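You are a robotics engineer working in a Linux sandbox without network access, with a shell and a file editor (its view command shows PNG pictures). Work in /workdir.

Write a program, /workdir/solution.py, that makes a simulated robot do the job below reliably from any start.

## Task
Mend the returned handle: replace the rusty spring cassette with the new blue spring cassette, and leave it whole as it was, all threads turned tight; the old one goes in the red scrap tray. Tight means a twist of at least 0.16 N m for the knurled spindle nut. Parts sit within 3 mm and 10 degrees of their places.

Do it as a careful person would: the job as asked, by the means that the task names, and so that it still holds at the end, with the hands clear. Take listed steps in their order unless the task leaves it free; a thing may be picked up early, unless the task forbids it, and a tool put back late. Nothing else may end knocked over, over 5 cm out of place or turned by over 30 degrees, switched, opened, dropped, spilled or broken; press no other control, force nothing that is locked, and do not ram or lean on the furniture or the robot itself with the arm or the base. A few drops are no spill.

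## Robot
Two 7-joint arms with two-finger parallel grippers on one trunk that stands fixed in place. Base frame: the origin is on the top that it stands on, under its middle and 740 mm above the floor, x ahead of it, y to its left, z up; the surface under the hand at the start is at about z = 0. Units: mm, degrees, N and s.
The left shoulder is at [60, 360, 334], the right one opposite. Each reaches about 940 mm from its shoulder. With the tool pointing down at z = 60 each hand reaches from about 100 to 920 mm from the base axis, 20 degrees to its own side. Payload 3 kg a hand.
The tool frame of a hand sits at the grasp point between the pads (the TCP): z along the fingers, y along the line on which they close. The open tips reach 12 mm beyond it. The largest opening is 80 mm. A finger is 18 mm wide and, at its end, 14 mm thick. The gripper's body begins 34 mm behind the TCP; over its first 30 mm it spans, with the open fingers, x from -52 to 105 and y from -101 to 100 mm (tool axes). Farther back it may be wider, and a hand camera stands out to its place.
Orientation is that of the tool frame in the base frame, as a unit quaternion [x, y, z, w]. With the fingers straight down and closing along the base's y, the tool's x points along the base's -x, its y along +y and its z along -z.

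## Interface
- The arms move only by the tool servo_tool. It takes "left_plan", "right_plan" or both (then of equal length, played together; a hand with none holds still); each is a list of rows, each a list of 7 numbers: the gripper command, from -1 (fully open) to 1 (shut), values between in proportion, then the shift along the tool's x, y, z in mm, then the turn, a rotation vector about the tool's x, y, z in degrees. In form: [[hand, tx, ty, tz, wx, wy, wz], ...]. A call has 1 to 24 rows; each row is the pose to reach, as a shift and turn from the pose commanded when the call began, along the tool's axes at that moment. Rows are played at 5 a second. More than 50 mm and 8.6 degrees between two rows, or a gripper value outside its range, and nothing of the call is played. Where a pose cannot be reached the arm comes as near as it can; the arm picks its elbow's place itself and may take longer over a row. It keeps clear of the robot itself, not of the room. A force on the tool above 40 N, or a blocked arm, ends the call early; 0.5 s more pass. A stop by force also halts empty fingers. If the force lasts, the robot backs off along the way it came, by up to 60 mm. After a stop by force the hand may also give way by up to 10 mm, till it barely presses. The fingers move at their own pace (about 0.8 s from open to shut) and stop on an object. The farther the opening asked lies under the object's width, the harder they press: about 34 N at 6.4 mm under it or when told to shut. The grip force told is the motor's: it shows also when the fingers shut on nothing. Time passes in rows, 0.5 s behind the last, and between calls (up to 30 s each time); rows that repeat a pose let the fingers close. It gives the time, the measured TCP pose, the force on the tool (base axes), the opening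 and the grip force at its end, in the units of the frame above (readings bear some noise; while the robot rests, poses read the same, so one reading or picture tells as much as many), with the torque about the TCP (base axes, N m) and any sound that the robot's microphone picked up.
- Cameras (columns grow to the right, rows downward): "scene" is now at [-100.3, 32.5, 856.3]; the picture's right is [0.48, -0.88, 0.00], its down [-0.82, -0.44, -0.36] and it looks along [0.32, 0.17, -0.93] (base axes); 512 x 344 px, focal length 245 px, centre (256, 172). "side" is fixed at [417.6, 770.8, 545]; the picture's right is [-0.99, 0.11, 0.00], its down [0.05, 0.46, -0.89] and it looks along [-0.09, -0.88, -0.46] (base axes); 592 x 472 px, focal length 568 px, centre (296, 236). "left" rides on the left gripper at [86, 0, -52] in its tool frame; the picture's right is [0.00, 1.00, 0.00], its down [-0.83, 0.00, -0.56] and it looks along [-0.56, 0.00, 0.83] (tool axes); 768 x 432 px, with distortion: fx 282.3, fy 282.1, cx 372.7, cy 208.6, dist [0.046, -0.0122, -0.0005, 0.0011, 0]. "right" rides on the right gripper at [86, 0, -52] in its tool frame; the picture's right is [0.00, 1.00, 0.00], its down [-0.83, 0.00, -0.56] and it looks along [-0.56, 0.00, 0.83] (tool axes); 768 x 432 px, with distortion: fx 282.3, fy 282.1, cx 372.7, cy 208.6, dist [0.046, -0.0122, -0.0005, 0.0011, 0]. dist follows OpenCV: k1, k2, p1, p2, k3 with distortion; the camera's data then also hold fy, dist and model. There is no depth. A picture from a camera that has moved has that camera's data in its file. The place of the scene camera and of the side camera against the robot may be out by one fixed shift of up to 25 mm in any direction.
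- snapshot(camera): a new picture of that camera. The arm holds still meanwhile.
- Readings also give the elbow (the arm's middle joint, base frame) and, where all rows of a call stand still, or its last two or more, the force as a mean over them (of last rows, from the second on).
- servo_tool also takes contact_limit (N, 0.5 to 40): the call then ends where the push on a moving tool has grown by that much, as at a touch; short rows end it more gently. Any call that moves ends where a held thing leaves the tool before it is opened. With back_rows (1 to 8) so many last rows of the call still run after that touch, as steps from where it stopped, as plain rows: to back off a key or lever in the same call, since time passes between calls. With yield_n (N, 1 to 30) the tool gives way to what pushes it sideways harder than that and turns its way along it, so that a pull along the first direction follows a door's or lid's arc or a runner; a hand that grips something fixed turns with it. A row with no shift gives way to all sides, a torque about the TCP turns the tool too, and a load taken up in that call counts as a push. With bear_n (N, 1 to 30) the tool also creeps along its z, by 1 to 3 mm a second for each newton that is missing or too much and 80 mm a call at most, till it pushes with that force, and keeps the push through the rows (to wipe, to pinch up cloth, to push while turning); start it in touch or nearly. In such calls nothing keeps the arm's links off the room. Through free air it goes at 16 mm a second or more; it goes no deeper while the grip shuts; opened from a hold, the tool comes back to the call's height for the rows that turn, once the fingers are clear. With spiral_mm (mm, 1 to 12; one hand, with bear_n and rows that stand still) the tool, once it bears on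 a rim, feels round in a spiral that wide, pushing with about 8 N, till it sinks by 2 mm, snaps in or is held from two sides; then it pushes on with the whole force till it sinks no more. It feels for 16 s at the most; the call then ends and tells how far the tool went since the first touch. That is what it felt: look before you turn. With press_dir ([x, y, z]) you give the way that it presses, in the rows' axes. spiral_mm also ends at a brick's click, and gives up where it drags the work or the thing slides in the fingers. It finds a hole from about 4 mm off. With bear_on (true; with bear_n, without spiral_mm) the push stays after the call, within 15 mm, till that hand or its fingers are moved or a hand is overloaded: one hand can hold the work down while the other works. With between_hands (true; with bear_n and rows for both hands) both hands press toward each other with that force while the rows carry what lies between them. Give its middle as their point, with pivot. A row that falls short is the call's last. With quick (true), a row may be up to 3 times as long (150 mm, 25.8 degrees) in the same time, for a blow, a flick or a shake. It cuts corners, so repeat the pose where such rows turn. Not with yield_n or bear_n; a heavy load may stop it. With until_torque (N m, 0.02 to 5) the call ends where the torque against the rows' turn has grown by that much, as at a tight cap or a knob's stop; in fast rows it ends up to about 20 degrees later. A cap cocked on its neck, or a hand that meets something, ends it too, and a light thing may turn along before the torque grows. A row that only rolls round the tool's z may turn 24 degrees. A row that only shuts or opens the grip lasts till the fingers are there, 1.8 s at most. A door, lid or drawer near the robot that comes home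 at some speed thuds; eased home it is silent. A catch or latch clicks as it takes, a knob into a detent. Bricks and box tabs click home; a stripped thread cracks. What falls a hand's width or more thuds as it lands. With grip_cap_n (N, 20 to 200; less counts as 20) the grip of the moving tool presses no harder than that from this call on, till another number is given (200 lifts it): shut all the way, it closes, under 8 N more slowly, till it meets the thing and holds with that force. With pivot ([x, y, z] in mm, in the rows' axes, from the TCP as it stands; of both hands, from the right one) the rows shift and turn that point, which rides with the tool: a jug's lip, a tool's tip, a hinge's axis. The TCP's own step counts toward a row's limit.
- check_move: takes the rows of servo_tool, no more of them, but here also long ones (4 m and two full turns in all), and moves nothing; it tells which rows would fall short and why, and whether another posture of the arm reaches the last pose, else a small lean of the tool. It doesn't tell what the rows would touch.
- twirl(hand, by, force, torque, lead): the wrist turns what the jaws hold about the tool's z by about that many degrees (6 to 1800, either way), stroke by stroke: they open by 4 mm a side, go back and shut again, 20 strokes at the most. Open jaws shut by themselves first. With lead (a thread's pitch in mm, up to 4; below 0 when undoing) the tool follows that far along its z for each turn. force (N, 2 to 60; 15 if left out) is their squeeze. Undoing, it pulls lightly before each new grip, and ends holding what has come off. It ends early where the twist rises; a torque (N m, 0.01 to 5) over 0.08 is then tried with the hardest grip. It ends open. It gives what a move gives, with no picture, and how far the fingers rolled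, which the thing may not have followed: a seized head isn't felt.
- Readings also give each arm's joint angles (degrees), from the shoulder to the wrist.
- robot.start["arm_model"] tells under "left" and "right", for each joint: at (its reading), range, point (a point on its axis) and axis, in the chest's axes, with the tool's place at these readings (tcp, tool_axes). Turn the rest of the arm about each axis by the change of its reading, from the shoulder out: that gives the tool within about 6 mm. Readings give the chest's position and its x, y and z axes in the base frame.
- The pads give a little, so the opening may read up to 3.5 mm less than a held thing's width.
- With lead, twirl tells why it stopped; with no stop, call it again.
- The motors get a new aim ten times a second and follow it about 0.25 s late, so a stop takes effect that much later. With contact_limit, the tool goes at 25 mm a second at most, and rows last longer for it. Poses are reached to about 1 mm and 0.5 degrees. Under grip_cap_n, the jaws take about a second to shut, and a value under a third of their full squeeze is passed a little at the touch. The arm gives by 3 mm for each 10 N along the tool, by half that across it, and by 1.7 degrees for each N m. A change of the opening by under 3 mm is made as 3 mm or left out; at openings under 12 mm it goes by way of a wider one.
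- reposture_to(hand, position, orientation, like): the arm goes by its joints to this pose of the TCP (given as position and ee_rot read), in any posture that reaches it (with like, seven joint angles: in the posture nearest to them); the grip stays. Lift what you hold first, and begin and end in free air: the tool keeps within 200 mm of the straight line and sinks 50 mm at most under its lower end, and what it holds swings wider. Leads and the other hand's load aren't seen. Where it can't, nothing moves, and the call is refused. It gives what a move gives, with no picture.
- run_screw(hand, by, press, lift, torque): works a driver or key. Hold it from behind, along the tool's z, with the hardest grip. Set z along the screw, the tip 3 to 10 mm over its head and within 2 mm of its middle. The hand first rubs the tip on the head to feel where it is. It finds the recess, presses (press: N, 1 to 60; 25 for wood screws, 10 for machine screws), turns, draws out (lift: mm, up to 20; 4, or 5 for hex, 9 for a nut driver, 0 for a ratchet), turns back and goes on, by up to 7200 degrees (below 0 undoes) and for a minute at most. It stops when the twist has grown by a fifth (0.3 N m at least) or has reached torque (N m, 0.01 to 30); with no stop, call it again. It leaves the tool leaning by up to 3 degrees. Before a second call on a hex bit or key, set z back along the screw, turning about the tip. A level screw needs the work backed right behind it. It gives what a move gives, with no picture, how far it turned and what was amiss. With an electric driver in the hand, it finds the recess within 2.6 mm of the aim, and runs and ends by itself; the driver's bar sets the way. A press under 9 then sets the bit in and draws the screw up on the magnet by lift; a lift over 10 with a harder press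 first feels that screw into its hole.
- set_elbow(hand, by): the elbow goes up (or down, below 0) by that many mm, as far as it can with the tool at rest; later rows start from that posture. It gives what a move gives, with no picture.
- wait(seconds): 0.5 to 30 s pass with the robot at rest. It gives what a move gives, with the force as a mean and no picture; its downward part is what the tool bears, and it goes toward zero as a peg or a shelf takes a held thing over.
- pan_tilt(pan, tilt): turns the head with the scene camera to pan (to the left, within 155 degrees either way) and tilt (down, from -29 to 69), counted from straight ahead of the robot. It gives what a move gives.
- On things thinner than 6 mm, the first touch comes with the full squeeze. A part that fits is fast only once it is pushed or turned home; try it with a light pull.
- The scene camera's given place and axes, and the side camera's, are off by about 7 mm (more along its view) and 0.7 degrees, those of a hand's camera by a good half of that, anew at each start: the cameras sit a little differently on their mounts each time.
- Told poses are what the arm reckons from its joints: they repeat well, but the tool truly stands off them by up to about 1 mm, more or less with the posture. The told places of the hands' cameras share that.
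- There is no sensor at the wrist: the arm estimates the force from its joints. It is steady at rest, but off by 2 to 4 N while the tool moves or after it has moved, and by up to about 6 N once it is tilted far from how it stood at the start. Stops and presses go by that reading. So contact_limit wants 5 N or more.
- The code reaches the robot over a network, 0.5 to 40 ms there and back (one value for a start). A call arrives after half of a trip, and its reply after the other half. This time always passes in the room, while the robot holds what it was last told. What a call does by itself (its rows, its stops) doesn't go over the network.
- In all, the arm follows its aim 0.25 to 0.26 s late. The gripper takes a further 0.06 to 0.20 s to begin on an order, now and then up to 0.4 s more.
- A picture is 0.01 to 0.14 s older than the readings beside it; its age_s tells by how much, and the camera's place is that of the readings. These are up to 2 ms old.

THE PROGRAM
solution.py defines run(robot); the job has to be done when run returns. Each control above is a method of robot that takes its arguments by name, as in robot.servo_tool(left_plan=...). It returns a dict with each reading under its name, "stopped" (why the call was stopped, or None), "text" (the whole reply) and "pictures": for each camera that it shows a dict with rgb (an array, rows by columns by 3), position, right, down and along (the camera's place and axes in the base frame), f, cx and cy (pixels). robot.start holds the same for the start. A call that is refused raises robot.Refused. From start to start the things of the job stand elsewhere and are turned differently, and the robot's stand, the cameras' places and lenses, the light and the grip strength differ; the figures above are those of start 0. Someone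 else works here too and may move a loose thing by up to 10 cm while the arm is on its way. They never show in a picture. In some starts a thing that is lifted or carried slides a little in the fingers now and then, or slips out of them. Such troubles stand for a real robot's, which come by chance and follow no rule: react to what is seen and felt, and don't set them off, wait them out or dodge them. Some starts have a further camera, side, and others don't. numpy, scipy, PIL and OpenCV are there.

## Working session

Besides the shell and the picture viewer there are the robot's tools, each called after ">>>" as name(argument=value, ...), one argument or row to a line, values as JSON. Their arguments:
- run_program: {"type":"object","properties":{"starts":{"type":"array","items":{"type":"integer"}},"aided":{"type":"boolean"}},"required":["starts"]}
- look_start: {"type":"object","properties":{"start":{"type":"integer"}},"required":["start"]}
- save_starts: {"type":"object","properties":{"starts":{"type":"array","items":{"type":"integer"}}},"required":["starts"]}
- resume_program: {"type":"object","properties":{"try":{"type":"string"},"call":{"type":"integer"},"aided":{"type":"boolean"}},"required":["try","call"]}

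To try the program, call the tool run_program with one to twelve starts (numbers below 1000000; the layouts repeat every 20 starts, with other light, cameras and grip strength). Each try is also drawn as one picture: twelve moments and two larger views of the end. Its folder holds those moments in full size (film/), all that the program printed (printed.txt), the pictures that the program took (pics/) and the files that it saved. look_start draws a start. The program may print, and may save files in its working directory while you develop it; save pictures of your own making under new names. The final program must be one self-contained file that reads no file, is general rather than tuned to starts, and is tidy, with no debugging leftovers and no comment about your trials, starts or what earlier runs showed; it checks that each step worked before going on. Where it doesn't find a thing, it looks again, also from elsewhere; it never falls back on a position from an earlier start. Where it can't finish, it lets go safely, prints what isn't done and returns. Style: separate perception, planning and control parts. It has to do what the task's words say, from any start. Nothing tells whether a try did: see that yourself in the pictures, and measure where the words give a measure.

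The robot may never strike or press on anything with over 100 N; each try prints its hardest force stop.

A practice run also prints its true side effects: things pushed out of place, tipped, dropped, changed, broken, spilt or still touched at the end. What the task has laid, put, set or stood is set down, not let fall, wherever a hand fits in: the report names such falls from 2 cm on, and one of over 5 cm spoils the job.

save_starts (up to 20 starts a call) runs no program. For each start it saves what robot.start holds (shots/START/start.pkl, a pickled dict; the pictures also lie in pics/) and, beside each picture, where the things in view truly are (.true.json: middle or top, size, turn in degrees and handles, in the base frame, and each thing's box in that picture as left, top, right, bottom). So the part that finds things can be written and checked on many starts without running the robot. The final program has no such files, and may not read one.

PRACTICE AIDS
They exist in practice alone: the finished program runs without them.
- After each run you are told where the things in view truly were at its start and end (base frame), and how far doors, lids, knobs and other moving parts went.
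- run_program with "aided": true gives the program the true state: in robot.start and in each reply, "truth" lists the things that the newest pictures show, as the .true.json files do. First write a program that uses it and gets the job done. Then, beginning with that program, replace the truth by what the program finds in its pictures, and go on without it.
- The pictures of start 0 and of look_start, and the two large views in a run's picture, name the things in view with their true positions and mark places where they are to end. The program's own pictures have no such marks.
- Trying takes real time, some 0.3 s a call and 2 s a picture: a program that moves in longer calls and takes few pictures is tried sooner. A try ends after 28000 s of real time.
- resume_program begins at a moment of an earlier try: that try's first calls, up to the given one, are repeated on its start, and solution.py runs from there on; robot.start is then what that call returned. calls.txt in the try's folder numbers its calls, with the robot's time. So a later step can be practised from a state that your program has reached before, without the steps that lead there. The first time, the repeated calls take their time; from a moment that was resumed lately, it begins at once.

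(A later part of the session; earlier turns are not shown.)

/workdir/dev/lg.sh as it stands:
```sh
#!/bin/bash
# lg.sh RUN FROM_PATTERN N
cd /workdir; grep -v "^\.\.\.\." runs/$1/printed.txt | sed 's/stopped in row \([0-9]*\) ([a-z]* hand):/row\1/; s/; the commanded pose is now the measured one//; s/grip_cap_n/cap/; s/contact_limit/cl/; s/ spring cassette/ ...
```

View /workdir/start0/pics/000_side.png

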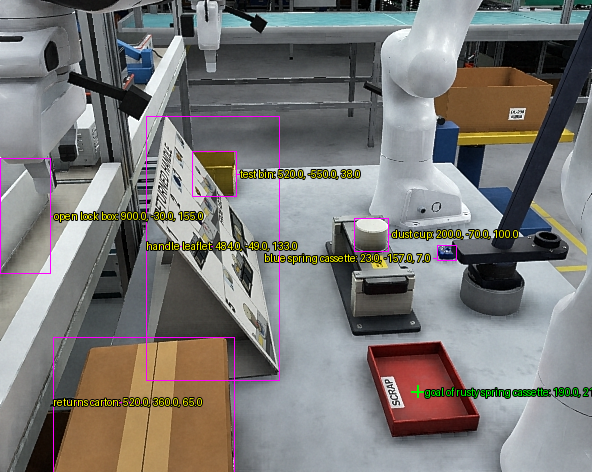

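```bash
cd /workdir && ls runs runs/016_start1 && ls runs/016_start1/pics | head -80 && dev/lg.sh 016_start1 "#1 " 400 190
```

```text
runs:
002_start1
003_start1
004_start1
005_start1
006_start1
007_start1
008_start1
009_start1
010_start1
011_start1
012_start1
013_start1
014_start1
015_start1
015_start2
015_start3
016_start1
016_start2
016_start3
016_start4
016_start7
016_start8
017_start1
018_start1

runs/016_start1:
calls.txt
film
film.png
pics
printed.txt
solution.py
000_left.json
000_left.png
000_right.json
000_right.png
000_scene.json
000_scene.png
000_side.json
000_side.png
007_right.json
007_right.png
009_right.json
009_right.png
017_left.json
017_left.png
019_left.json
019_left.png
022_left.json
022_left.png
024_left.json
024_left.png
028_left.json
028_left.png
031_left.json
031_left.png
037_left.json
037_left.png
043_left.json
043_left.png
048_left.json
048_left.png
050_left.json
050_left.png
065_left.json
065_left.png
068_left.json
068_left.png
072_left.json
072_left.png
074_left.json
074_left.png
080_left.json
080_left.png
083_left.json
083_left.png
087_left.json
087_left.png
090_left.json
090_left.png
095_left.json
095_left.png
100_left.json
100_left.png
105_left.json
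105_left.png
110_left.json
110_left.png
115_left.json
115_left.png
121_left.json
121_left.png
126_left.json
126_left.png
128_left.json
128_left.png
134_left.json
134_left.png
137_left.json
137_left.png
142_left.json
142_left.png
144_left.json
144_left.png
150_left.json
150_left.png
153_left.json
153_left.png
206_left.json
206_left.png
209_left.json
209_left.png
   #1 1s l repos  (439.6 271.9 388.3 y0.1 t0.3) q[12, -30, 1, 140, 0, 70, 13] f[-0.9  1.5  1.2] op80.2/0  dq 1
   #2 3s l repos  (430.0 483.8 388.4 y25.1 t0.1) q[-18, -30, 0, 140, 0, 70, 7] f[-0.4  0.3  0.1] op80.2/0  dq 0
   #3 5s l repos  (310.6 659.3 387.9 y50.2 t0.3) q[-50, -30, 0, 140, 0, 70, 0] f[ 0.7 -0.5 -0.2] op80.2/0  dq 0
   #4 6s r repos  (443.1 -282.9 388.1 y1.8 t0.1) q[11, -30, 0, 140, 0, 70, 9] f[ 1.8  0.1 -1. ] op80.2/0  dq 0
   #5 7s r repos  (332.3 -59.7 339.1 y0.1 t33.6) q[34, -9, 4, 126, 20, 90, 32] f[ 1.9  0.8 -0.4] op80.2/0  dq 1
   #6 look right 
  find_handle (299.2 -20.9 0.0 y0.3 t0.0)
  find_tray (288.9 255.9 0.0 y0.1 t0.0)
   #7 8s r repos  (401.3 -21.3 390.6 y-0.1 t10.2) q[40, -9, 2, 119, 7, 78, 40] f[ 0.3 -0.7 -0.9] op80.2/0  dq 0
   #8 look right 
  find_leaflet (445.2 19.0 0.0 y10.3 t0.0)
  find blue 520 (356.0 -271.9 0.0 y-49.1 t0.0) share 0.81 TRUE [358.0, -275.0, 7.0] y-49.0 t0 0.8s
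  find blue 520 (332.7 246.8 4.0 y-126.6 t0.0) share 0.32 TRUE [358.0, -275.0, 7.0] y-49.0 t0 0.4s
  find blue 520 (333.6 39.2 8.0 y141.1 t0.0) share 0.20 TRUE [358.0, -275.0, 7.0] y-49.0 t0 0.4s
  find blue 520 (298.0 31.2 80.0 y129.3 t0.0) share 0.28 TRUE [358.0, -275.0, 7.0] y-49.0 t0 0.4s
  spindle blue (299.2 -20.9 112.0 y-84.7 t0.0) dz 32.0 share 0.00 TRUE [358.0, -275.0, 7.0] y-49.0 t0
   #9 14s r repos  (499.1 -256.0 393.8 y-16.6 t6.8) q[10, -16, 1, 126, 5, 76, 27] f[0.4 0.3 0.4] op80.2/0  dq 0
   #10 15s r repos  (458.7 -492.2 393.0 y-33.3 t3.2) q[-19, -23, 0, 133, 2, 72, 14] f[1.  0.9 0.2] op80.2/0  dq 1
   #11 17s r repos  (311.3 -658.3 387.9 y-50.1 t0.3) q[-50, -30, 0, 140, 0, 70, 0] f[2.  0.4 0.5] op80.2/0  dq 0
   #12 19s l repos  (475.8 340.5 288.6 y42.1 t17.5) q[-8, -18, 4, 144, 22, 58, 27] f[1.7 1.1 0.3] op80.2/0  dq 0
   #13 21s l repos  (322.8 33.1 191.8 y45.2 t29.7) q[34, -6, 9, 149, 44, 47, 54] f[1.3 0.2 0.5] op80.2/0  dq 1
   #14 look left 
   #15 23s l repos  (286.1 -3.3 181.6 y45.0 t0.1) q[51, -5, 7, 150, 1, 35, 103] f[0.9 0.3 0.5] op80.2/0  dq 7
   #16 look left 
   #17 26s l repos  (289.8 24.6 181.5 y-59.9 t0.1) q[56, -9, 0, 154, 0, 34, -4] f[0.9 0.  0.3] op80.2/0  dq 0
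   #18 look left 
   #19 29s l repos  (316.3 13.6 181.4 y-165.1 t0.3) q[55, -5, -2, 150, 0, 35, -112] f[ 0.2  0.  -0.2] op80.2/0  dq 2
   #20 look left 
   #21 31s l repos  (309.8 0.9 184.4 y149.7 t0.4) q[76, -5, -22, 149, -2, 35, -154] f[ 0.6 -0.8  1.1] op80.2/0  dq 3
   #22 33s l repos  (303.4 -8.2 181.8 y104.7 t0.1) q[100, -5, -44, 148, -6, 36, -195] f[1.  0.9 1.6] op80.2/0  dq 3
   #23 look left 
  calibrate 5 [ 2.59  1.89  5.56  0.42  0.03 -0.24] (299.2 -20.9 0.0 y0.3 t0.0) -> (299.8 -19.4 0.0 y0.2 t0.0) share 0.84
Done: find the handle, the tray and the new cassette
  leg dust cup ('left', '(299.8 -19.4 108.0 y0.2 t0.0)', 'aside 0', 'direct', 'cost 1.2') 0.3s
   #24 40s l repos  (300.0 -19.3 183.1 y0.1 t0.1) q[68, -2, -10, 147, -1, 36, 58] f[-0.4  0.  -0.1] op80.2/0  dq 10
   #25 look left 
  spindle dust cup (299.8 -19.4 79.4 y0.2 t0.0) dz -0.6 share 0.70 TRUE [300.0, -20.0, 100.0] y-90.0 t0
   #26 41s l servo1  (300.0 -19.3 183.1 y0.0 t0.1) f[-0.4  0.1 -0.2] op76.0/0  
   #27 42s l servo2  (299.7 -19.5 147.6 y0.0 t0.1) f[1.  0.4 0. ] op76.0/0  
   #28 44s l servo9 {'cl': 10} (299.8 -19.7 108.4 y0.1 t0.1) f[2.1 1.3 2. ] op76.0/0  
   #29 46s l servo3 {'cap': 40.0} (299.8 -20.0 108.4 y0.0 t0.2) f[2.  1.4 1.6] op55.9/40  
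   #30 look left 
  inhand dust cup (301.0 -19.5 80.5 y0.2 t2.3) d_tool [-1.22  0.52 -0.47] rot [-0.01 -2.29 -0.08] px 3.80 share 0.44 TRUE [300.0, -20.0, 100.0] y-90.0 t0
   #31 49s l servo11  (299.6 -19.3 124.3 y0.0 t0.2) f[ 0.9  0.7 -0.4] op55.9/40 heard: pop 
   #32 50s l servo5  (299.6 -19.1 153.0 y0.1 t0.2) f[-0.9  0.4  0.5] op55.9/40  
   #33 52s l repos  (139.1 -79.9 150.0 y-0.2 t0.1) q[76, 2, 4, 148, 0, 30, 80] f[ 0.3 -0.3  0.3] op55.9/40  dq 4
   #34 53s l repos  (140.1 -79.7 72.7 y-0.2 t0.2) q[80, 15, 0, 147, 0, 18, 80] f[0.  0.2 1.3] op55.9/41  dq 0
   #35 look left 
  inhand dust cup (141.0 -79.4 45.1 y-0.4 t3.2) d_tool [ 0.31 -0.17 -0.29] rot [ 0.   -0.92 -0.37] px 2.01 share 0.57 TRUE [140.0, -80.0, 65.0] y-90.0 t0
   #36 57s l servo16 {'cl': 6} (139.9 -80.2 27.8 y-0.2 t0.3) f[-0.3  1.2  1.4] op55.9/40 row16 TOUCH 
   #37 58s l servo1  (139.9 -80.2 27.7 y-0.2 t0.3) f[-0.6  0.9  1.1] op76.0/0  
   #38 59s l servo4  (139.6 -79.1 102.9 y-0.2 t0.2) f[ 0.5 -1.4 -0.1] op76.0/0  
   #39 look left 
  find dust cup 12 (139.5 -79.8 0.0 y0.0 t0.0) share 0.80 TRUE [140.0, -80.0, 20.0] y-90.0 t0 0.0s
Done: take off the dust cup
  leg spindle nut ('left', '(299.8 -19.4 115.8 y0.2 t0.0)', 'aside 0', 'direct', 'cost 0.0') 0.1s
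   #40 61s l repos  (299.5 -18.8 190.5 y0.1 t0.2) q[65, -4, -8, 146, -1, 37, 58] f[ 0.1 -0.5  0.9] op76.0/0  dq 8
   #41 look left 
  spindle spindle nut (299.8 -19.4 101.6 y0.2 t0.0) dz -0.4 share 0.90 TRUE [300.0, -20.0, 108.0] y-90.0 t0
   #42 62s l servo1  (299.4 -18.9 190.5 y0.1 t0.2) f[ 0.  -0.5  0.9] op46.0/0  
   #43 63s l servo2  (299.6 -19.3 155.3 y0.1 t0.2) f[-0.4  0.   0.9] op46.0/0  
   #44 65s l servo9 {'cl': 10} (300.1 -19.5 115.3 y0.1 t0.2) f[-0.4 -0.9  1. ] op46.0/0  
   #45 66s l servo3 {'cap': 40.0} (300.1 -19.8 115.4 y0.1 t0.3) f[-0.3 -2.5  1. ] op25.1/40  
   #46 88s l twirl {'by': -90, 'force': 40.0, 'lead': -1.0} (299.4 -20.1 115.4 y29.4 t0.4) q[64, 8, -6, 148, 2, 24, 86] f[0.3 0.6 0.6] op39.1/0 fingers rolled: -90.0 | strokes: 3 
   #47 163s l twirl {'by': -900, 'force': 20, 'lead': -1.0} (300.1 -19.9 117.9 y29.0 t0.7) q[46, 8, 11, 147, -5, 26, 91] f[ 1.  -0.1  0.1] op39.1/0 fingers rolled: -900.0 | strokes: 6 
   #48 238s l twirl {'by': -900, 'force': 20, 'lead': -1.0} (300.2 -19.8 120.0 y29.5 t0.4) q[41, 8, 16, 147, -5, 26, 91] f[ 0.8  0.3 -0.1] op39.1/0 fingers rolled: -900.0 | strokes: 6 
   #49 269s l twirl {'by': -900, 'force': 20, 'lead': -1.0} (300.1 -19.8 125.3 y39.4 t0.6) q[41, 7, 16, 147, -5, 27, 101] f[ 2.2  0.  -0.4] op25.5/18 fingers rolled: -370.0 | strokes: 3 | st
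   #50 270s l servo3 {'cap': 40.0} (300.1 -19.8 125.2 y39.4 t0.6) f[ 2.1  0.1 -0.4] op25.1/39  
   #51 look left 
  inhand spindle nut (300.6 -18.7 112.4 y0.3 t0.4) d_tool [-1.25  0.47 -0.58] rot [ 0.26 -0.32  0.08] px 4.35 share 0.77 TRUE [300.0, -20.0, 119.0] y7.0 t1
   #52 271s l servo3  (300.0 -19.7 138.5 y39.4 t0.6) f[ 1.6 -0.3 -0.7] op25.1/38  
   #53 275s l repos  (299.6 35.0 138.5 y-80.3 t0.5) q[36, -2, 18, 156, 2, 26, -28] f[ 0.7 -0.1  0.3] op25.1/39  dq 18
   #54 look left 
  inhand spindle nut (298.9 40.9 134.2 y-119.6 t1.8) d_tool [ 6.94 -0.21 -8.55] rot [ 0.94 -1.16 -0.18] px 15.65 share 0.35 TRUE [299.0, 35.0, 132.0] y-112.0 t1
   #55 279s l servo16 {'cl': 6} (299.3 33.8 92.4 y-80.8 t0.4) f[1.1 2.  3.4] op25.1/39  
   #56 280s l servo1  (299.3 33.6 92.4 y-80.8 t0.5) f[ 1.6  1.1 -0.4] op46.0/0  
   #57 281s l servo3  (298.8 34.8 165.9 y-80.8 t0.5) f[0.2 0.5 0.1] op46.0/0  
   #58 look left 
  find spindle nut 12 (298.9 33.8 80.0 y-119.8 t0.0) share 0.94 TRUE [299.0, 33.0, 86.0] y-113.0 t0 0.0s
Done: take off the nut
  leg stop cam ('left', '(299.9 -19.9 106.8 y-89.8 t0.0)', 'aside 0', 'direct', 'cost 0.0') 0.0s
   #59 283s l repos  (299.9 -20.3 181.9 y-89.7 t0.1) q[54, -2, 4, 146, 0, 36, -32] f[0.2 0.  0.4] op46.0/0  dq 4
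   #60 look left 
  spindle stop cam (300.0 -19.9 93.0 y90.4 t0.0) dz 0.0 share 0.69 TRUE [300.0, -16.0, 98.0] y-90.0 t0
   #61 284s l servo1  (300.0 -20.2 181.8 y-89.7 t0.1) f[ 0.3 -0.2  0.8] op46.0/0  
   #62 284s l servo2  (300.2 -19.4 147.1 y-89.7 t0.1) f[-0.3 -0.4 -0.5] op46.0/0  
   #63 287s l servo9 {'cl': 10} (299.8 -19.9 106.7 y-89.7 t0.1) f[0.9 1.4 0.1] op46.0/0  
   #64 288s l servo3 {'cap': 40.0} (299.9 -19.9 106.8 y-89.7 t0.1) f[1.4 1.5 0.4] op25.8/40  
   #65 look left 
  inhand stop cam (298.8 -21.5 91.7 y86.3 t0.3) d_tool [-1.6  -1.07  1.32] rot [ 0.01 -0.32 -4.1 ] px 4.10 share 0.53 TRUE [300.0, -16.0, 98.0] y-90.0 t0
   #66 290s l servo6  (300.5 -19.8 138.7 y-89.7 t0.1) f[ 1.8  0.7 -0.6] op25.8/40  
   #67 291s l repos  (300.2 -78.3 138.9 y-89.7 t0.1) q[60, 11, 2, 138, 0, 32, -28] f[0.1 1.4 0.4] op25.8/40  dq 1
   #68 look left 
  inhand stop cam (299.3 -78.2 124.5 y85.8 t1.2) d_tool [ 1.73  0.24 -0.75] rot [-0.11  1.49 -0.52] px 1.54 share 0.70 TRUE [300.0, -74.0, 129.0] y-90.0 t0
   #69 296s l servo16 {'cl': 6} (300.7 -78.2 93.7 y-89.7 t0.1) f[0.8 1.6 1.2] op25.8/40 row16 TOUCH 
   #70 296s l servo1  (300.7 -78.2 93.6 y-89.7 t0.1) f[0.6 1.6 1.1] op46.7/0  
   #71 298s l servo3  (300.6 -78.2 169.0 y-89.7 t0.3) f[ 0.8  0.7 -0.3] op46.7/0  
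   #72 look left 
  find stop cam 12 (300.0 -76.6 80.0 y90.4 t0.0) share 0.82 TRUE [300.0, -74.0, 85.0] y-90.0 t0 0.1s
Done: take off the stop cam
  leg rusty ('left', '(300.0 -24.4 98.8 y-89.8 t30.0)', 'aside 0', 'direct', 'cost 4.6') 6.9s
   #73 306s l repos  (300.2 -61.9 164.0 y-89.7 t30.2) q[65, 18, -1, 118, -13, 72, -18] f[0.5 0.2 1.4] op46.7/0  dq 1
   #74 look left 
  spindle rusty (300.0 -19.9 81.5 y-90.0 t0.0) dz 1.5 share 0.96 TRUE [300.0, -22.0, 87.0] y-90.0 t0
   #75 307s l servo1  (300.2 -61.9 163.9 y-89.8 t30.3) f[0.4 0.3 1.5] op57.8/0  
   #76 308s l servo2  (299.8 -44.3 133.4 y-89.7 t30.2) f[-0.3 -0.3  0.1] op57.8/0  
   #77 310s l servo9 {'cl': 10} (299.7 -24.4 98.4 y-89.8 t30.3) f[-0.8  0.6  0.5] op57.8/0  
   #78 312s l servo3 {'cap': 40.0} (299.8 -24.4 98.5 y-89.7 t30.2) f[-0.7  0.6  0.8] op36.5/40  
   #79 look left 
  inhand rusty (298.9 -19.1 80.7 y-88.5 t1.3) d_tool [ 1.03 -0.82 -0.21] rot [-0.01 -1.29  1.46] px 3.66 share 0.57 TRUE [300.0, -22.0, 87.0] y-90.0 t0
   #80 314s l servo8  (299.5 -24.3 143.6 y-89.8 t30.1) f[-0.3 -0.1  0.3] op36.5/40  
   #81 316s l repos  (337.5 131.3 152.2 y-45.4 t28.5) q[39, 2, 1, 143, -2, 63, -4] f[-0.3  0.   0. ] op36.5/40  dq 1
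   #82 317s l repos  (307.4 256.6 149.7 y0.6 t30.4) q[17, -10, 0, 160, 10, 60, 10] f[ 1.2 -0.2  0.4] op36.5/40  dq 1
   #83 318s l repos  (307.5 255.8 67.7 y0.7 t30.3) q[18, 6, 1, 160, 14, 44, 7] f[1.3 0.7 0.3] op36.5/40  dq 1
   #84 look left 
  inhand rusty (304.3 255.7 48.1 y0.4 t8.0) d_tool [-2.68  0.83  0.48] rot [-0.04 -6.72 -1.53] px 3.23 share 0.43 TRUE [305.0, 256.0, 56.0] y0.0 t0
   #85 322s l servo16 {'cl': 6} (307.4 255.9 22.6 y0.7 t30.3) f[ 0.7 -0.8  2.2] op36.5/40 row16 TOUCH 
   #86 324s l servo1  (307.4 255.9 22.5 y0.7 t30.3) f[ 0.5 -1.   1.9] op57.4/0  
   #87 325s l servo3  (345.3 256.7 87.4 y0.5 t30.2) f[-1.4 -0.1  0.7] op57.4/0  
   #88 look left 
Done: put the rusty cassette in the scrap tray
  leg blue ('left', '(356.0 -271.9 15.5 y-49.1 t0.0)', 'aside 0', 'direct', 'cost 0.0') 0.0s
   #89 326s l repos  (345.6 257.8 200.3 y0.5 t30.1) q[16, -12, -1, 152, 8, 70, 11] f[1.  1.2 0.7] op57.4/0  dq 1
   #90 328s l repos  (447.6 20.3 214.2 y-24.3 t15.2) q[38, 11, 3, 121, 4, 63, 14] f[0.7 0.3 0.4] op57.4/0  dq 3
   #91 330s l repos  (355.7 -272.2 200.4 y-49.0 t0.2) q[64, 34, 1, 90, -1, 56, 17] f[0.5 1.5 0.9] op57.4/0  dq 1
   #92 330s l repos  (355.9 -271.9 90.8 y-49.0 t0.1) q[64, 43, 2, 91, -2, 46, 17] f[1.  1.8 0.4] op57.4/0  dq 2
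   #93 look left 
  find blue 12 (355.6 -271.9 0.0 y-48.8 t0.0) share 1.00 TRUE [358.0, -275.0, 7.0] y-49.0 t0 0.1s
   #94 331s l servo1  (356.1 -272.0 90.6 y-49.0 t0.1) f[1.1 1.5 0.8] op57.4/0  
   #95 332s l servo2  (355.5 -271.7 55.4 y-49.0 t0.1) f[ 1.2 -0.8  1.2] op57.4/0  
   #96 335s l servo9 {'cl': 10} (355.5 -272.2 15.6 y-49.0 t0.1) f[3.  0.1 2.2] op57.4/0  
   #97 337s l servo3 {'cap': 40.0} (355.4 -272.1 15.4 y-49.0 t0.1) f[3.  0.3 2.1] op36.9/40  
   #98 look left 
  inhand blue (356.8 -274.2 -0.5 y-50.3 t1.8) d_tool [-2.5  -0.32  0.47] rot [ 0.02 -1.79 -1.47] px 2.81 share 0.71 TRUE [358.0, -276.0, 7.0] y-49.0 t0
   #99 338s l servo2  (356.0 -271.7 59.8 y-49.0 t0.1) f[1.  1.2 0. ] op36.9/40  
   #100 339s l repos  (355.4 -270.9 149.5 y-49.0 t0.1) q[64, 38, 1, 92, -1, 51, 17] f[ 0.4  0.1 -0.2] op36.9/40  dq 0
   #101 340s l repos  (341.7 -155.3 152.1 y-69.6 t0.4) q[61, 21, 1, 119, 0, 40, -8] f[ 0.7  0.6 -0.6] op36.9/40  dq 0
   #102 342s l repos  (299.6 -19.4 139.6 y-89.7 t0.2) q[54, 4, 3, 147, 0, 29, -32] f[-0.2  0.7 -0.2] op36.9/40  dq 4
   #103 look left 
  inhand blue (298.8 -22.5 123.6 y-90.4 t1.9) d_tool [-0.54 -0.46  0.1 ] rot [ 0.   -0.06  0.57] px 1.65 share 0.71 TRUE [299.0, -24.0, 131.0] y-90.0 t0
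   #104 345s l servo24 {'cl': 7} (299.8 -19.7 116.3 y-89.7 t0.2) f[0.4 0.7 1.7] op36.9/39 row14 TOUCH 
   #105 350s l servo2 {'bear_n': 8, 'spiral_mm': 3} (300.2 -18.3 95.3 y-89.7 t0.2) f[1.2 1.1 1.1] op36.9/40 the left tool went since the first touch: [0.4, 1.3, -20.8] | row2 it sank and bea
   #106 350s l servo1  (300.2 -18.3 95.3 y-89.7 t0.2) f[1.  1.1 0.7] op57.8/0  
   #107 352s l servo3  (299.8 -17.7 170.4 y-89.8 t0.3) f[ 1.  -1.1  0.4] op57.8/0  
   #108 look left 
  spindle blue (300.0 -19.9 80.5 y-89.0 t0.0) dz 0.5 share 0.87 TRUE [300.0, -23.0, 87.0] y-90.0 t0
Done: fit the blue cassette
  leg stop cam ('left', '(300.0 -76.6 93.8 y-89.6 t0.0)', 'aside 0', 'direct', 'cost 0.0') 0.0s
   #109 353s l servo3  (299.2 -77.0 168.7 y-89.8 t0.2) f[ 1.5 -0.5  1.6] op57.8/0  
   #110 look left 
  find stop cam 12 (300.0 -76.8 80.0 y90.2 t0.0) share 0.81 TRUE [300.0, -74.0, 85.0] y-90.0 t0 0.1s
   #111 354s l servo1  (299.3 -76.7 168.7 y-89.8 t0.2) f[ 1.7 -0.5  1.6] op46.7/0  
   #112 355s l servo2  (299.5 -77.2 134.5 y-89.7 t0.2) f[1.5 1.2 1.3] op46.7/0  
   #113 357s l servo9 {'cl': 10} (299.7 -76.9 93.8 y-89.8 t0.2) f[0.8 1.4 1.1] op46.7/0  
   #114 359s l servo3 {'cap': 40.0} (299.7 -76.9 93.9 y-89.8 t0.2) f[0.9 1.3 1. ] op25.5/40  
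   #115 look left 
  inhand stop cam (298.8 -79.2 79.1 y89.6 t1.1) d_tool [-2.37 -0.93  0.86] rot [-0.01  1.15 -0.59] px 3.27 share 0.72 TRUE [299.0, -74.0, 85.0] y-91.0 t0
   #116 361s l servo8  (299.5 -76.4 139.3 y-89.8 t0.2) f[1.7 1.6 0.5] op25.5/40  
   #117 362s l repos  (299.6 -19.8 138.6 y-89.8 t0.2) q[51, 4, 7, 148, -1, 28, -32] f[ 0.7 -0.3  0.1] op25.5/40  dq 7
   #118 look left 
  inhand stop cam (298.8 -21.6 124.0 y89.2 t1.2) d_tool [ 0.49  0.07 -0.1 ] rot [-0.    0.01 -0.41] px 0.65 share 0.73 TRUE [299.0, -17.0, 129.0] y-91.0 t0
   #119 365s l servo17 {'cl': 7} (300.4 -20.2 115.1 y-89.8 t0.2) f[0.  0.3 1.1] op25.5/40 row14 TOUCH 
   #120 369s l servo2 {'bear_n': 8, 'spiral_mm': 3} (300.3 -18.9 106.8 y-89.7 t0.3) f[-0.5  1.3  1.6] op25.5/40 the left tool went since the first touch: [0.2, 1.3, -8.0] | row2 it sank and 
   #121 370s l servo1  (300.3 -18.9 106.7 y-89.7 t0.3) f[-0.6  1.4  1.2] op46.4/0  
   #122 371s l servo4  (300.6 -18.3 182.2 y-89.7 t0.3) f[ 2.   0.1 -0.1] op46.4/0  
   #123 look left 
  spindle stop cam (300.0 -19.9 92.3 y89.4 t0.0) dz -0.7 share 0.74 TRUE [300.0, -16.0, 98.0] y-91.0 t0
Done: fit the stop cam
  leg spindle nut ('left', '(298.9 33.8 93.8 y-89.8 t0.0)', 'aside 0', 'direct', 'cost 0.0') 0.1s
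   #124 372s l servo3  (299.1 33.5 168.6 y-89.7 t0.4) f[1.9 0.6 0.9] op46.4/0  
   #125 look left 
  find spindle nut 12 (298.9 33.5 80.0 y-119.8 t0.0) share 0.81 TRUE [299.0, 33.0, 86.0] y-113.0 t0 0.0s
   #126 373s l servo1  (298.9 33.2 168.5 y-89.7 t0.3) f[2.  0.7 0.8] op46.4/0  
   #127 374s l servo2  (299.2 33.4 133.5 y-89.8 t0.3) f[0.9 0.7 1. ] op46.4/0  
   #128 376s l servo9 {'cl': 10} (299.1 33.4 93.7 y-89.8 t0.2) f[0.9 0.1 1.4] op46.4/0  
   #129 378s l servo3 {'cap': 40.0} (299.1 33.5 93.7 y-89.8 t0.2) f[0.9 0.2 1.7] op24.7/40  
   #130 look left 
  inhand spindle nut (298.5 33.3 79.8 y-119.9 t0.4) d_tool [-0.24 -0.65  0.19] rot [ 0.2  -0.34 -0.11] px 2.11 share 0.83 TRUE [299.0, 33.0, 86.0] y-113.0 t0
   #131 380s l servo8  (298.8 33.4 138.7 y-89.8 t0.2) f[0.7 1.4 0.2] op24.7/40  
   #132 381s l repos  (299.4 -19.5 138.7 y-104.6 t0.4) q[48, 4, 9, 148, 0, 28, -47] f[ 1.4  0.1 -0.4] op24.7/40  dq 9
   #133 look left 
  inhand spindle nut (297.5 -23.4 122.6 y-134.8 t1.8) d_tool [-3.98 -0.2   2.23] rot [ 0.6  -1.04 -0.14] px 0.90 share 0.63 TRUE [299.0, -20.0, 131.0] y-128.0 t1
   #134 384s l servo13 {'cl': 6} (300.1 -20.2 121.7 y-104.8 t0.3) f[ 0.9 -0.2  1.6] op24.7/40 row13 TOUCH 
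   #135 434s l twirl {'by': 720, 'force': 15, 'lead': 1.0} (299.9 -19.5 120.5 y-105.4 t1.0) q[32, 8, 24, 148, -6, 25, -44] f[0.9 0.7 0.3] op38.8/0 fingers rolled: 720.0 | strokes: 6 
   #136 476s l twirl {'by': 720, 'force': 15, 'lead': 1.0} (300.1 -19.7 119.6 y74.2 t0.8) q[-12, 19, 64, 146, -34, 30, -205] f[ 1.4  1.7 -0.3] op38.8/0 fingers rolled: 720.0 | strokes: 5 
   #137 527s l twirl {'by': 720, 'force': 15, 'lead': 1.0} (300.3 -19.8 118.6 y73.3 t0.7) q[-17, 24, 69, 145, -42, 34, -200] f[1.8 0.4 0.1] op39.5/0 fingers rolled: 720.0 | strokes: 5 
   #138 564s l twirl {'by': 192.0, 'force': 15, 'lead': 1.0} (300.1 -20.2 118.2 y-104.3 t0.4) q[17, 10, 39, 147, -14, 27, -36] f[1.2 1.4 0.3] op39.5/0 fingers rolled: 57.0 | strokes: 4 | sto
   #139 565s l servo1  (300.1 -20.2 118.2 y-104.3 t0.4) f[1.2 1.3 0.4] op35.3/0  
   #140 566s l servo3  (300.1 -19.7 115.2 y-84.2 t0.3) f[0.3 1.  0.2] op35.3/0  
   #141 568s l servo3 {'cap': 40.0} (300.3 -19.7 115.2 y-84.1 t0.3) f[0.3 2.  1.6] op25.1/40  
   #142 569s l servo3  (300.4 -19.7 115.3 y-129.3 t0.3) f[ 2.7 -0.6 -0.4] op24.7/40  
   #143 570s l servo1  (300.4 -19.7 115.2 y-129.3 t0.3) f[ 2.   0.1 -0.5] op35.7/0  
   #144 570s l servo1  (300.4 -19.7 115.3 y-129.3 t0.3) f[ 2.   0.1 -0.5] op35.7/0  
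   #145 572s l servo6  (299.4 -19.5 115.3 y-84.1 t0.2) f[0.  0.4 0.5] op35.7/0  
   #146 574s l servo3 {'cap': 40.0} (300.1 -19.4 115.5 y-84.1 t0.2) f[ 2.4 -0.2  0.2] op25.1/40  
   #147 575s l servo3  (300.3 -19.4 115.7 y-129.4 t0.1) f[ 2.4 -1.6  0.1] op24.7/39  
   #148 576s l servo1  (300.2 -19.3 115.5 y-129.1 t0.2) f[ 1.3 -0.3  0.1] op35.3/0  
   #149 576s l servo1  (300.3 -19.4 115.5 y-129.1 t0.2) f[ 1.3 -0.4  0.1] op35.3/0  
   #150 578s l servo6  (299.7 -19.1 115.4 y-83.8 t0.3) f[2.5 0.5 0.5] op35.3/0  
   #151 579s l servo3 {'cap': 40.0} (300.0 -19.1 115.5 y-83.8 t0.3) f[4.5 0.3 0.1] op25.1/39  
   #152 580s l servo3  (299.9 -19.9 115.7 y-129.3 t0.1) f[ 1.3 -1.5 -1.3] op24.7/40  
   #153 581s l servo1  (299.9 -19.9 115.6 y-129.3 t0.1) f[ 1.  -0.5 -1.3] op35.7/0  
   #154 582s l servo1  (299.9 -19.9 115.6 y-129.3 t0.1) f[ 1.1 -0.6 -1.4] op35.7/0  
   #155 584s l servo6  (300.2 -19.6 115.5 y-83.9 t0.4) f[1.8 1.  0.6] op35.7/0  
   #156 585s l servo3 {'cap': 40.0} (300.1 -19.4 115.4 y-84.0 t0.2) f[0.8 0.9 0.4] op25.1/40  
   #157 586s l servo3  (300.2 -19.6 115.7 y-129.1 t0.6) f[1.1 1.6 1.2] op24.7/40  
   #158 587s l servo1  (300.2 -19.6 115.6 y-129.1 t0.4) f[1.6 0.9 0. ] op35.7/0  
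   #159 588s l servo1  (300.2 -19.6 115.6 y-129.1 t0.6) f[1.6 0.9 0.2] op35.7/0  
   #160 590s l servo6  (300.1 -19.3 115.4 y-84.0 t0.2) f[1.1 1.4 1. ] op35.7/0  
   #161 591s l servo3 {'cap': 40.0} (300.1 -19.3 115.4 y-84.0 t0.2) f[0.3 1.7 2.1] op25.1/40  
   #162 592s l servo3  (300.4 -19.3 115.6 y-129.1 t0.0) f[ 3.2  0.2 -0.4] op24.7/40  
   #163 593s l servo1  (299.2 -19.6 115.6 y-129.1 t0.0) f[ 2.6  0.7 -0.3] op35.7/0  
   #164 594s l servo1  (299.3 -19.6 115.6 y-129.1 t0.0) f[ 2.6  0.8 -0.4] op35.7/0  
   #165 596s l servo6  (299.5 -19.5 115.4 y-83.9 t0.1) f[0.8 2.4 1.3] op35.7/0  
   #166 597s l servo3 {'cap': 40.0} (300.0 -19.1 115.5 y-83.8 t0.1) f[3.1 1.8 1.2] op25.1/40  
   #167 598s l servo3  (300.0 -20.0 115.4 y-129.6 t0.1) f[ 1.1 -2.2 -0.5] op24.7/40  
   #168 599s l servo1  (300.0 -18.9 115.5 y-129.1 t0.1) f[ 0.7  0.  -1.2] op35.7/0  
   #169 600s l servo1  (300.0 -19.0 115.5 y-129.1 t0.1) f[ 0.8 -0.2 -1.2] op35.7/0  
   #170 601s l servo6  (300.0 -19.3 115.2 y-84.0 t0.2) f[0.5 0.6 0.1] op35.7/0  
   #171 603s l servo3 {'cap': 40.0} (300.3 -19.3 115.2 y-83.9 t0.2) f[2.5 0.2 0. ] op25.1/40  
   #172 604s l servo3  (300.3 -19.8 115.4 y-129.2 t0.3) f[ 1.9 -1.4  0.1] op24.7/40  
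   #173 605s l servo1  (300.3 -19.7 115.3 y-129.2 t0.3) f[ 1.4 -1.  -0.3] op35.7/0  
   #174 606s l servo1  (300.3 -19.8 115.4 y-129.2 t0.3) f[ 1.3 -1.  -0.2] op35.7/0  
   #175 607s l servo6  (299.3 -19.6 115.3 y-84.0 t0.2) f[1.  2.1 0.9] op35.7/0  
   #176 609s l servo3 {'cap': 40.0} (300.2 -19.7 115.2 y-84.0 t0.1) f[1.6 1.3 1.1] op25.1/40  
   #177 610s l servo3  (300.5 -19.5 115.4 y-129.1 t0.2) f[1.2 1.2 1.2] op24.7/40  
   #178 611s l servo1  (300.5 -19.5 115.3 y-129.1 t0.2) f[0.6 1.6 1.2] op35.7/0  
twists [ 0.01  0.05 -0.07 -0.04 -0.09  0.   -0.04  0.  ] -0.02264363723722151
   #179 612s l servo1  (300.5 -19.5 115.3 y-129.1 t0.2) f[0.4 1.7 1.3] op45.6/0  
   #180 613s l servo3  (300.2 -20.4 191.2 y-129.1 t0.1) f[ 0.5 -0.7 -1.1] op45.6/0  
   #181 look left 
  spindle spindle nut (300.0 -19.9 100.6 y0.2 t0.0) dz -1.4 share 0.90 TRUE [300.0, -20.0, 108.0] y-118.0 t0
Done: fit the nut and turn it tight
  leg dust cup ('left', '(139.5 -79.8 28.0 y0.0 t0.0)', 'aside 0', 'direct', 'cost 0.0') 0.1s
   #182 616s l repos  (218.6 -65.4 154.0 y-64.4 t2.4) q[40, 3, 29, 147, 2, 30, 3] f[1.7 0.4 0.2] op45.6/0  dq 6
   #183 619s l repos  (140.2 -80.1 102.4 y0.1 t0.3) q[75, 10, 4, 148, -2, 23, 81] f[ 1.4  0.9 -0.1] op45.6/0  dq 5
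   #184 look left 
  find dust cup 12 (139.5 -79.7 0.0 y0.0 t0.0) share 0.77 TRUE [140.0, -80.0, 20.0] y-90.0 t0 0.0s
   #185 620s l servo1  (139.2 -79.9 102.6 y-0.0 t0.3) f[1.2 1.1 0.2] op75.6/0  
   #186 621s l servo2  (139.2 -79.7 68.0 y0.1 t0.3) f[1.5 0.6 0. ] op75.6/0  
   #187 623s l servo9 {'cl': 10} (139.9 -79.7 27.6 y-0.0 t0.3) f[ 0.6 -0.9 -0.8] op75.6/0  
   #188 624s l servo3 {'cap': 40.0} (140.0 -79.7 27.6 y0.1 t0.3) f[ 0.7 -0.7 -0.7] op55.9/40  
   #189 look left 
  inhand dust cup (140.2 -79.2 0.6 y-3.3 t2.3) d_tool [-0.7   0.57 -0.62] rot [ 0.07 -2.28 -3.27] px 6.32 share 0.51 TRUE [140.0, -80.0, 20.0] y-90.0 t0
   #190 625s l servo2  (139.4 -79.1 73.1 y-0.0 t0.3) f[ 1.7  0.6 -0.7] op55.9/40  
   #191 626s l repos  (139.6 -79.1 150.8 y0.1 t0.3) q[77, 2, 2, 148, 0, 30, 80] f[ 1.6  0.3 -0.2] op55.9/40  dq 0
   #192 628s l repos  (301.0 -18.8 151.9 y30.3 t0.3) q[65, 2, -7, 147, 1, 30, 87] f[ 1.4 -0.5 -0.7] op55.9/40  dq 7
   #193 look left 
  inhand dust cup (300.6 -18.5 126.9 y26.9 t3.0) d_tool [ 0.49 -0.04 -2.02] rot [ 0.04 -0.66  0.  ] px 6.84 share 0.31 TRUE [301.0, -19.0, 145.0] y-60.0 t0
   #194 633s l servo23 {'cl': 8} (300.3 -19.8 109.0 y30.3 t0.3) f[1.6 0.1 0.9] op55.9/40 row23 TOUCH 
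   #195 636s l servo10 {'bear_n': 30} (299.9 -20.0 107.6 y30.3 t0.4) f[-4.3 10.5 30. ] op55.9/40 heard: snap 
   #196 636s l servo1  (299.9 -20.0 107.6 y30.3 t0.4) f[-4.2 10.4 30. ] op55.9/39  
   #197 638s l servo1  (299.9 -19.9 107.6 y30.3 t0.4) f[2.3 0.7 0.4] op76.0/0  
   #198 639s l servo4  (300.3 -18.9 172.3 y30.3 t0.5) f[0.7 2.5 0.7] op76.0/0  
   #199 640s l servo1  (300.0 -20.0 182.8 y30.4 t0.1) f[0.5 1.8 0.9] op76.0/0  
   #200 look left 
  spindle dust cup (300.0 -19.9 79.7 y0.2 t0.0) dz -0.3 share 0.62 TRUE [300.0, -20.0, 100.0] y-60.0 t0
Done: press on the dust cup
   #201 642s l repos  (471.6 195.5 253.2 y36.6 t0.6) q[25, -12, -4, 144, 0, 48, 58] f[1.  0.3 0.7] op76.0/0  dq 1
   #202 644s l repos  (470.8 463.0 322.4 y43.4 t0.6) q[-12, -21, -2, 142, 0, 58, 30] f[1.9 0.4 0.1] op76.0/0  dq 0
   #203 646s l repos  (310.4 660.1 388.0 y50.1 t0.3) q[-50, -30, 0, 140, 0, 70, 0] f[ 0.4 -0.3 -0.3] op76.0/0  dq 0
```

```bash
cd /workdir && grep -n "refused\|trying again\|Stopped" runs/016_start2/printed.txt runs/016_start7/printed.txt | cut -c1-330; dev/lg.sh 016_start2 "Done: put the rusty" 22 200; echo; dev/lg.sh 016_start7 "Done: take off the stop cam" 40 200
```

```text
runs/016_start2/printed.txt:170:blue spring cassette: reposture_to was refused: it found no way there; nothing moved; trying again
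runs/016_start2/printed.txt:184:blue spring cassette: reposture_to was refused: it found no way there; nothing moved; trying again
runs/016_start2/printed.txt:196:blue spring cassette: reposture_to was refused: it found no way there; nothing moved; trying again
runs/016_start2/printed.txt:208:blue spring cassette: reposture_to was refused: it found no way there; nothing moved; trying again
runs/016_start2/printed.txt:220:blue spring cassette: reposture_to was refused: it found no way there; nothing moved; trying again
runs/016_start2/printed.txt:232:blue spring cassette: reposture_to was refused: it found no way there; nothing moved; trying again
runs/016_start2/printed.txt:244:blue spring cassette: reposture_to was refused: it found no way there; nothing moved; trying again
runs/016_start2/printed.txt:256:blue spring cassette: reposture_to was refused: it found no way there; nothing moved; trying again
runs/016_start2/printed.txt:268:blue spring cassette: reposture_to was refused: it found no way there; nothing moved; trying again
runs/016_start2/printed.txt:280:blue spring cassette: reposture_to was refused: it found no way there; nothing moved; trying again
runs/016_start2/printed.txt:281:Stopped: too many mishaps with the blue spring cassette. Not done: fit the blue cassette; fit the stop cam; fit the nut and turn it tight; press on the dust cup.
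runs/016_start7/printed.txt:147:rusty spring cassette: reposture_to was refused: it found no way there; nothing moved; trying again
runs/016_start7/printed.txt:149:rusty spring cassette: reposture_to was refused: it found no way there; nothing moved; trying again
runs/016_start7/printed.txt:151:rusty spring cassette: reposture_to was refused: it found no way there; nothing moved; trying again
runs/016_start7/printed.txt:153:rusty spring cassette: reposture_to was refused: it found no way there; nothing moved; trying again
runs/016_start7/printed.txt:155:rusty spring cassette: reposture_to was refused: it found no way there; nothing moved; trying again
runs/016_start7/printed.txt:157:rusty spring cassette: reposture_to was refused: it found no way there; nothing moved; trying again
runs/016_start7/printed.txt:159:rusty spring cassette: reposture_to was refused: it found no way there; nothing moved; trying again
runs/016_start7/printed.txt:161:rusty spring cassette: reposture_to was refused: it found no way there; nothing moved; trying again
runs/016_start7/printed.txt:163:rusty spring cassette: reposture_to was refused: it found no way there; nothing moved; trying again
runs/016_start7/printed.txt:164:Stopped: too many mishaps with the rusty spring cassette. Not done: put the rusty cassette in the scrap tray; fit the blue cassette; fit the stop cam; fit the nut and turn it tight; press on the dust cup.
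Done: put the rusty cassette in the scrap tray
  leg blue ('left', '(186.7 -256.8 18.8 y-18.6 t30.0)', 'aside 0', 'relay', 'cost 5.0') 2.8s
   #123 385s r repos  (218.4 160.4 282.2 y-1.9 t2.1) q[68, 2, 6, 123, -3, 54, 77] f[ 1.2 -0.5 -3.1] op57.8/0  dq 3
   #124 387s r repos  (169.9 14.9 388.1 y-3.1 t0.2) q[70, -30, 3, 140, 2, 70, 75] f[ 1.   0.8 -1.4] op57.8/0  dq 4
   #125 389s r repos  (390.0 -151.3 388.2 y-18.9 t0.2) q[31, -30, 1, 140, 1, 70, 51] f[-0.8  0.3 -1.8] op57.8/0  dq 1
   #126 391s r repos  (445.8 -419.7 388.6 y-34.3 t0.1) q[-9, -30, 0, 140, 0, 70, 26] f[ 0.5 -0.3 -1.9] op57.8/0  dq 0
   #127 392s r repos  (310.7 -658.9 388.1 y-49.8 t0.1) q[-50, -30, 0, 140, 0, 70, 0] f[ 0.4 -1.3 -1.1] op57.8/0  dq 0
   #128 396s l repos  (443.8 426.3 388.4 y23.5 t0.2) q[-10, -30, 0, 140, 0, 70, 14] f[-0.2  2.1  0.6] op57.8/0  dq 0
   #129 398s l repos  (395.9 162.1 388.0 y-3.6 t0.2) q[31, -30, 0, 140, 0, 70, 27] f[0.5 0.5 1. ] op57.8/0  dq 0
   #130 400s l repos  (188.0 -8.7 387.7 y-30.1 t0.2) q[69, -30, 2, 140, 1, 70, 40] f[2.4 0.8 1.5] op57.8/0  dq 2
blue: reposture_to was refused: it found no way there; nothing moved; trying again
   #132 400s l servo1  (188.3 -8.6 387.7 y-30.1 t0.3) f[2.4 0.8 1.6] op57.8/0  
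   #133 402s l servo4  (188.0 -7.8 463.1 y-30.1 t0.3) f[ 0.5 -0.5  0.3] op57.8/0  
   #134 403s l servo1  (188.0 -7.8 463.0 y-30.1 t0.3) f[ 0.5 -0.4  0.5] op79.9/0  
   #135 404s l repos  (277.7 -6.5 462.5 y-30.1 t0.2) q[64, -24, -4, 124, -2, 80, 31] f[-0.4  1.4  1.4] op79.9/0  dq 1
   #136 405s l repos  (232.0 -153.9 338.6 y-1.8 t19.7) q[65, -3, 1, 123, 23, 58, 54] f[2.5 0.8 1. ] op79.9/0  dq 4
   #137 407s l repos  (212.0 -225.3 189.3 y45.2 t34.2) q[56, 18, 16, 122, 49, 35, 76] f[2.  0.  0.8] op79.9/0  dq 1
   #138 look left 
  find blue 520 (180.5 -261.2 0.0 y-33.5 t0.0) share 1.00 TRUE [184.0, -262.0, 7.0] y-34.0 t0 0.5s
  find blue 520 (250.0 0.0 4.0 y0.0 t0.0) share 0.00 TRUE [184.0, -262.0, 7.0] y-34.0 t0 0.2s
  find blue 520 (292.2 -100.6 8.0 y-139.4 t0.0) share 0.10 TRUE [184.0, -262.0, 7.0] y-34.0 t0 0.3s
  find blue 520 (219.3 -112.6 80.0 y-136.2 t0.0) share 0.11 TRUE [184.0, -262.0, 7.0] y-34.0 t0 0.2s
  spindle blue (249.9 -20.4 77.0 y0.3 t0.0) dz -3.0 share 0.00 TRUE [184.0, -262.0, 7.0] y-34.0 t0

Done: take off the stop cam
  leg rusty ('left', '(300.4 -21.4 96.9 y-90.0 t10.0)', 'aside 0', 'relay', 'cost 4.4') 6.2s
   #72 302s l servo2  (300.4 -33.8 171.6 y-90.1 t9.8) f[-0.7  0.8  0.7] op46.7/0  
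   #73 look left 
  spindle rusty (300.4 -19.8 81.3 y-90.8 t0.0) dz 1.3 share 0.86 TRUE [300.0, -23.0, 87.0] y-90.0 t0
   #74 303s l servo1  (300.3 -33.7 170.9 y-89.9 t9.9) f[-0.2 -0.3  0.6] op57.8/0  
   #75 304s l servo2  (300.1 -28.1 136.0 y-90.9 t10.1) f[0.1 0.2 1.3] op57.8/0  
   #76 306s l servo9 {'cl': 10} (300.1 -20.8 96.8 y-90.7 t9.9) f[-0.5  0.1 -0.3] op57.8/0  
   #77 308s l servo3 {'cap': 40.0} (300.1 -20.8 96.7 y-90.8 t9.9) f[-0.6  0.3  0. ] op36.7/34  
   #78 look left 
  inhand rusty (299.8 -20.7 79.8 y-90.5 t0.0) d_tool [-0.9  -0.28  0.08] rot [-0.   -0.01  0.32] px 1.71 share 0.42 TRUE [300.0, -23.0, 87.0] y-90.0 t0
   #79 310s l servo8  (300.0 -21.4 142.3 y-90.8 t9.9) f[-1.4  0.9 -0.2] op36.7/34  
   #80 312s l repos  (405.8 144.8 148.7 y-60.5 t10.2) q[40, 0, -7, 149, -8, 41, -21] f[ 0.4 -1.5 -0.7] op36.7/34  dq 9
   #81 313s l repos  (420.9 319.8 149.9 y-30.0 t9.8) q[9, -7, -2, 156, -6, 40, -17] f[0.1 1.3 0.2] op36.7/34  dq 1
   #82 315s l repos  (421.0 320.0 61.5 y-30.2 t9.8) q[9, 10, -2, 156, -9, 24, -15] f[-0.2  0.8  1.1] op36.7/34  dq 0
   #83 look left 
  inhand rusty (421.7 319.2 43.3 y-29.0 t1.7) d_tool [-1.3  -0.1   1.04] rot [-0.02 -1.6   0.91] px 1.56 share 0.67 TRUE [423.0, 319.0, 51.0] y-29.0 t0
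   #84 319s l servo16 {'cl': 6} (421.1 319.5 16.7 y-30.1 t9.8) f[0.4 0.9 1. ] op36.7/35 row16 TOUCH 
   #85 320s l servo1  (421.1 319.5 16.7 y-30.1 t9.8) f[0.5 0.8 1.3] op57.8/0  
   #86 321s l servo4  (431.6 314.0 90.6 y-30.1 t9.8) f[-0.5  0.3 -0.3] op57.8/0  
   #87 look left 
  leg rusty ('right', '(420.0 320.0 15.5 y-30.0 t0.0)', 'aside 0', 'direct', 'cost 0.0') 3.1s
   #88 326s l repos  (444.1 515.2 234.2 y10.6 t5.4) q[-21, -12, 0, 147, -4, 50, -8] f[-1.1 -0.9  0.8] op57.8/0  dq 0
   #89 328s l repos  (311.3 658.5 388.0 y50.2 t0.1) q[-50, -30, 0, 140, 0, 70, 0] f[-0.6  1.1  0.2] op57.8/0  dq 0
   #90 330s r repos  (483.1 -334.0 289.8 y-42.0 t17.9) q[-7, -17, 4, 143, 22, 58, 28] f[ 1.  -2.8  1. ] op80.0/0  dq 0
   #91 332s r repos  (324.6 -13.8 191.6 y-45.0 t29.9) q[34, -3, 11, 147, 44, 47, 56] f[ 1.3 -1.1  0.1] op80.0/0  dq 3
   #92 look right 
   #93 334s r repos  (287.5 23.4 181.8 y-45.0 t0.1) q[51, -3, 8, 147, 1, 35, 104] f[ 0.3 -2.2 -1.2] op80.0/0  dq 9
   #94 look right 
   #95 338s r repos  (291.2 -5.2 181.7 y59.9 t0.3) q[53, -6, 4, 151, 1, 34, -4] f[ 0.8  1.3 -0.8] op80.0/0  dq 4
   #96 look right 
   #97 341s r repos  (317.5 5.1 181.4 y165.1 t0.3) q[55, -2, 0, 147, 0, 35, -110] f[-1.1 -1.  -0.9] op80.0/0  dq 0
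   #98 look right 
   #99 344s r repos  (305.0 27.0 181.3 y-105.0 t0.2) q[56, -1, 2, 145, 0, 36, -197] f[ 0.9 -1.2 -1.5] op80.0/0  dq 2
   #100 look right 
  calibrate 5 [ 0.91 -1.08  8.86 -0.25 -0.29 -0.12] (300.4 -19.8 0.0 y0.0 t0.0) -> (300.6 -20.1 0.0 y0.5 t0.0) share 0.79
   #101 348s r repos  (385.1 201.3 163.0 y112.3 t0.5) q[59, 28, 1, 105, 0, 47, -52] f[-1.4 -2.1 -1. ] op80.0/0  dq 0
   #102 352s r repos  (420.1 320.0 90.4 y-30.0 t0.3) q[62, 58, 0, 64, 0, 58, 92] f[-0.3 -1.4 -0.6] op80.0/0  dq 0
   #103 look right 
  find rusty 12 (421.3 319.4 0.0 y-29.5 t0.0) share 0.91 TRUE [422.0, 318.0, 7.0] y-29.0 t0 0.1s
   #104 353s r servo1  (420.0 320.2 90.4 y-30.0 t0.1) f[-0.7 -2.2 -0.7] op57.0/0  
```

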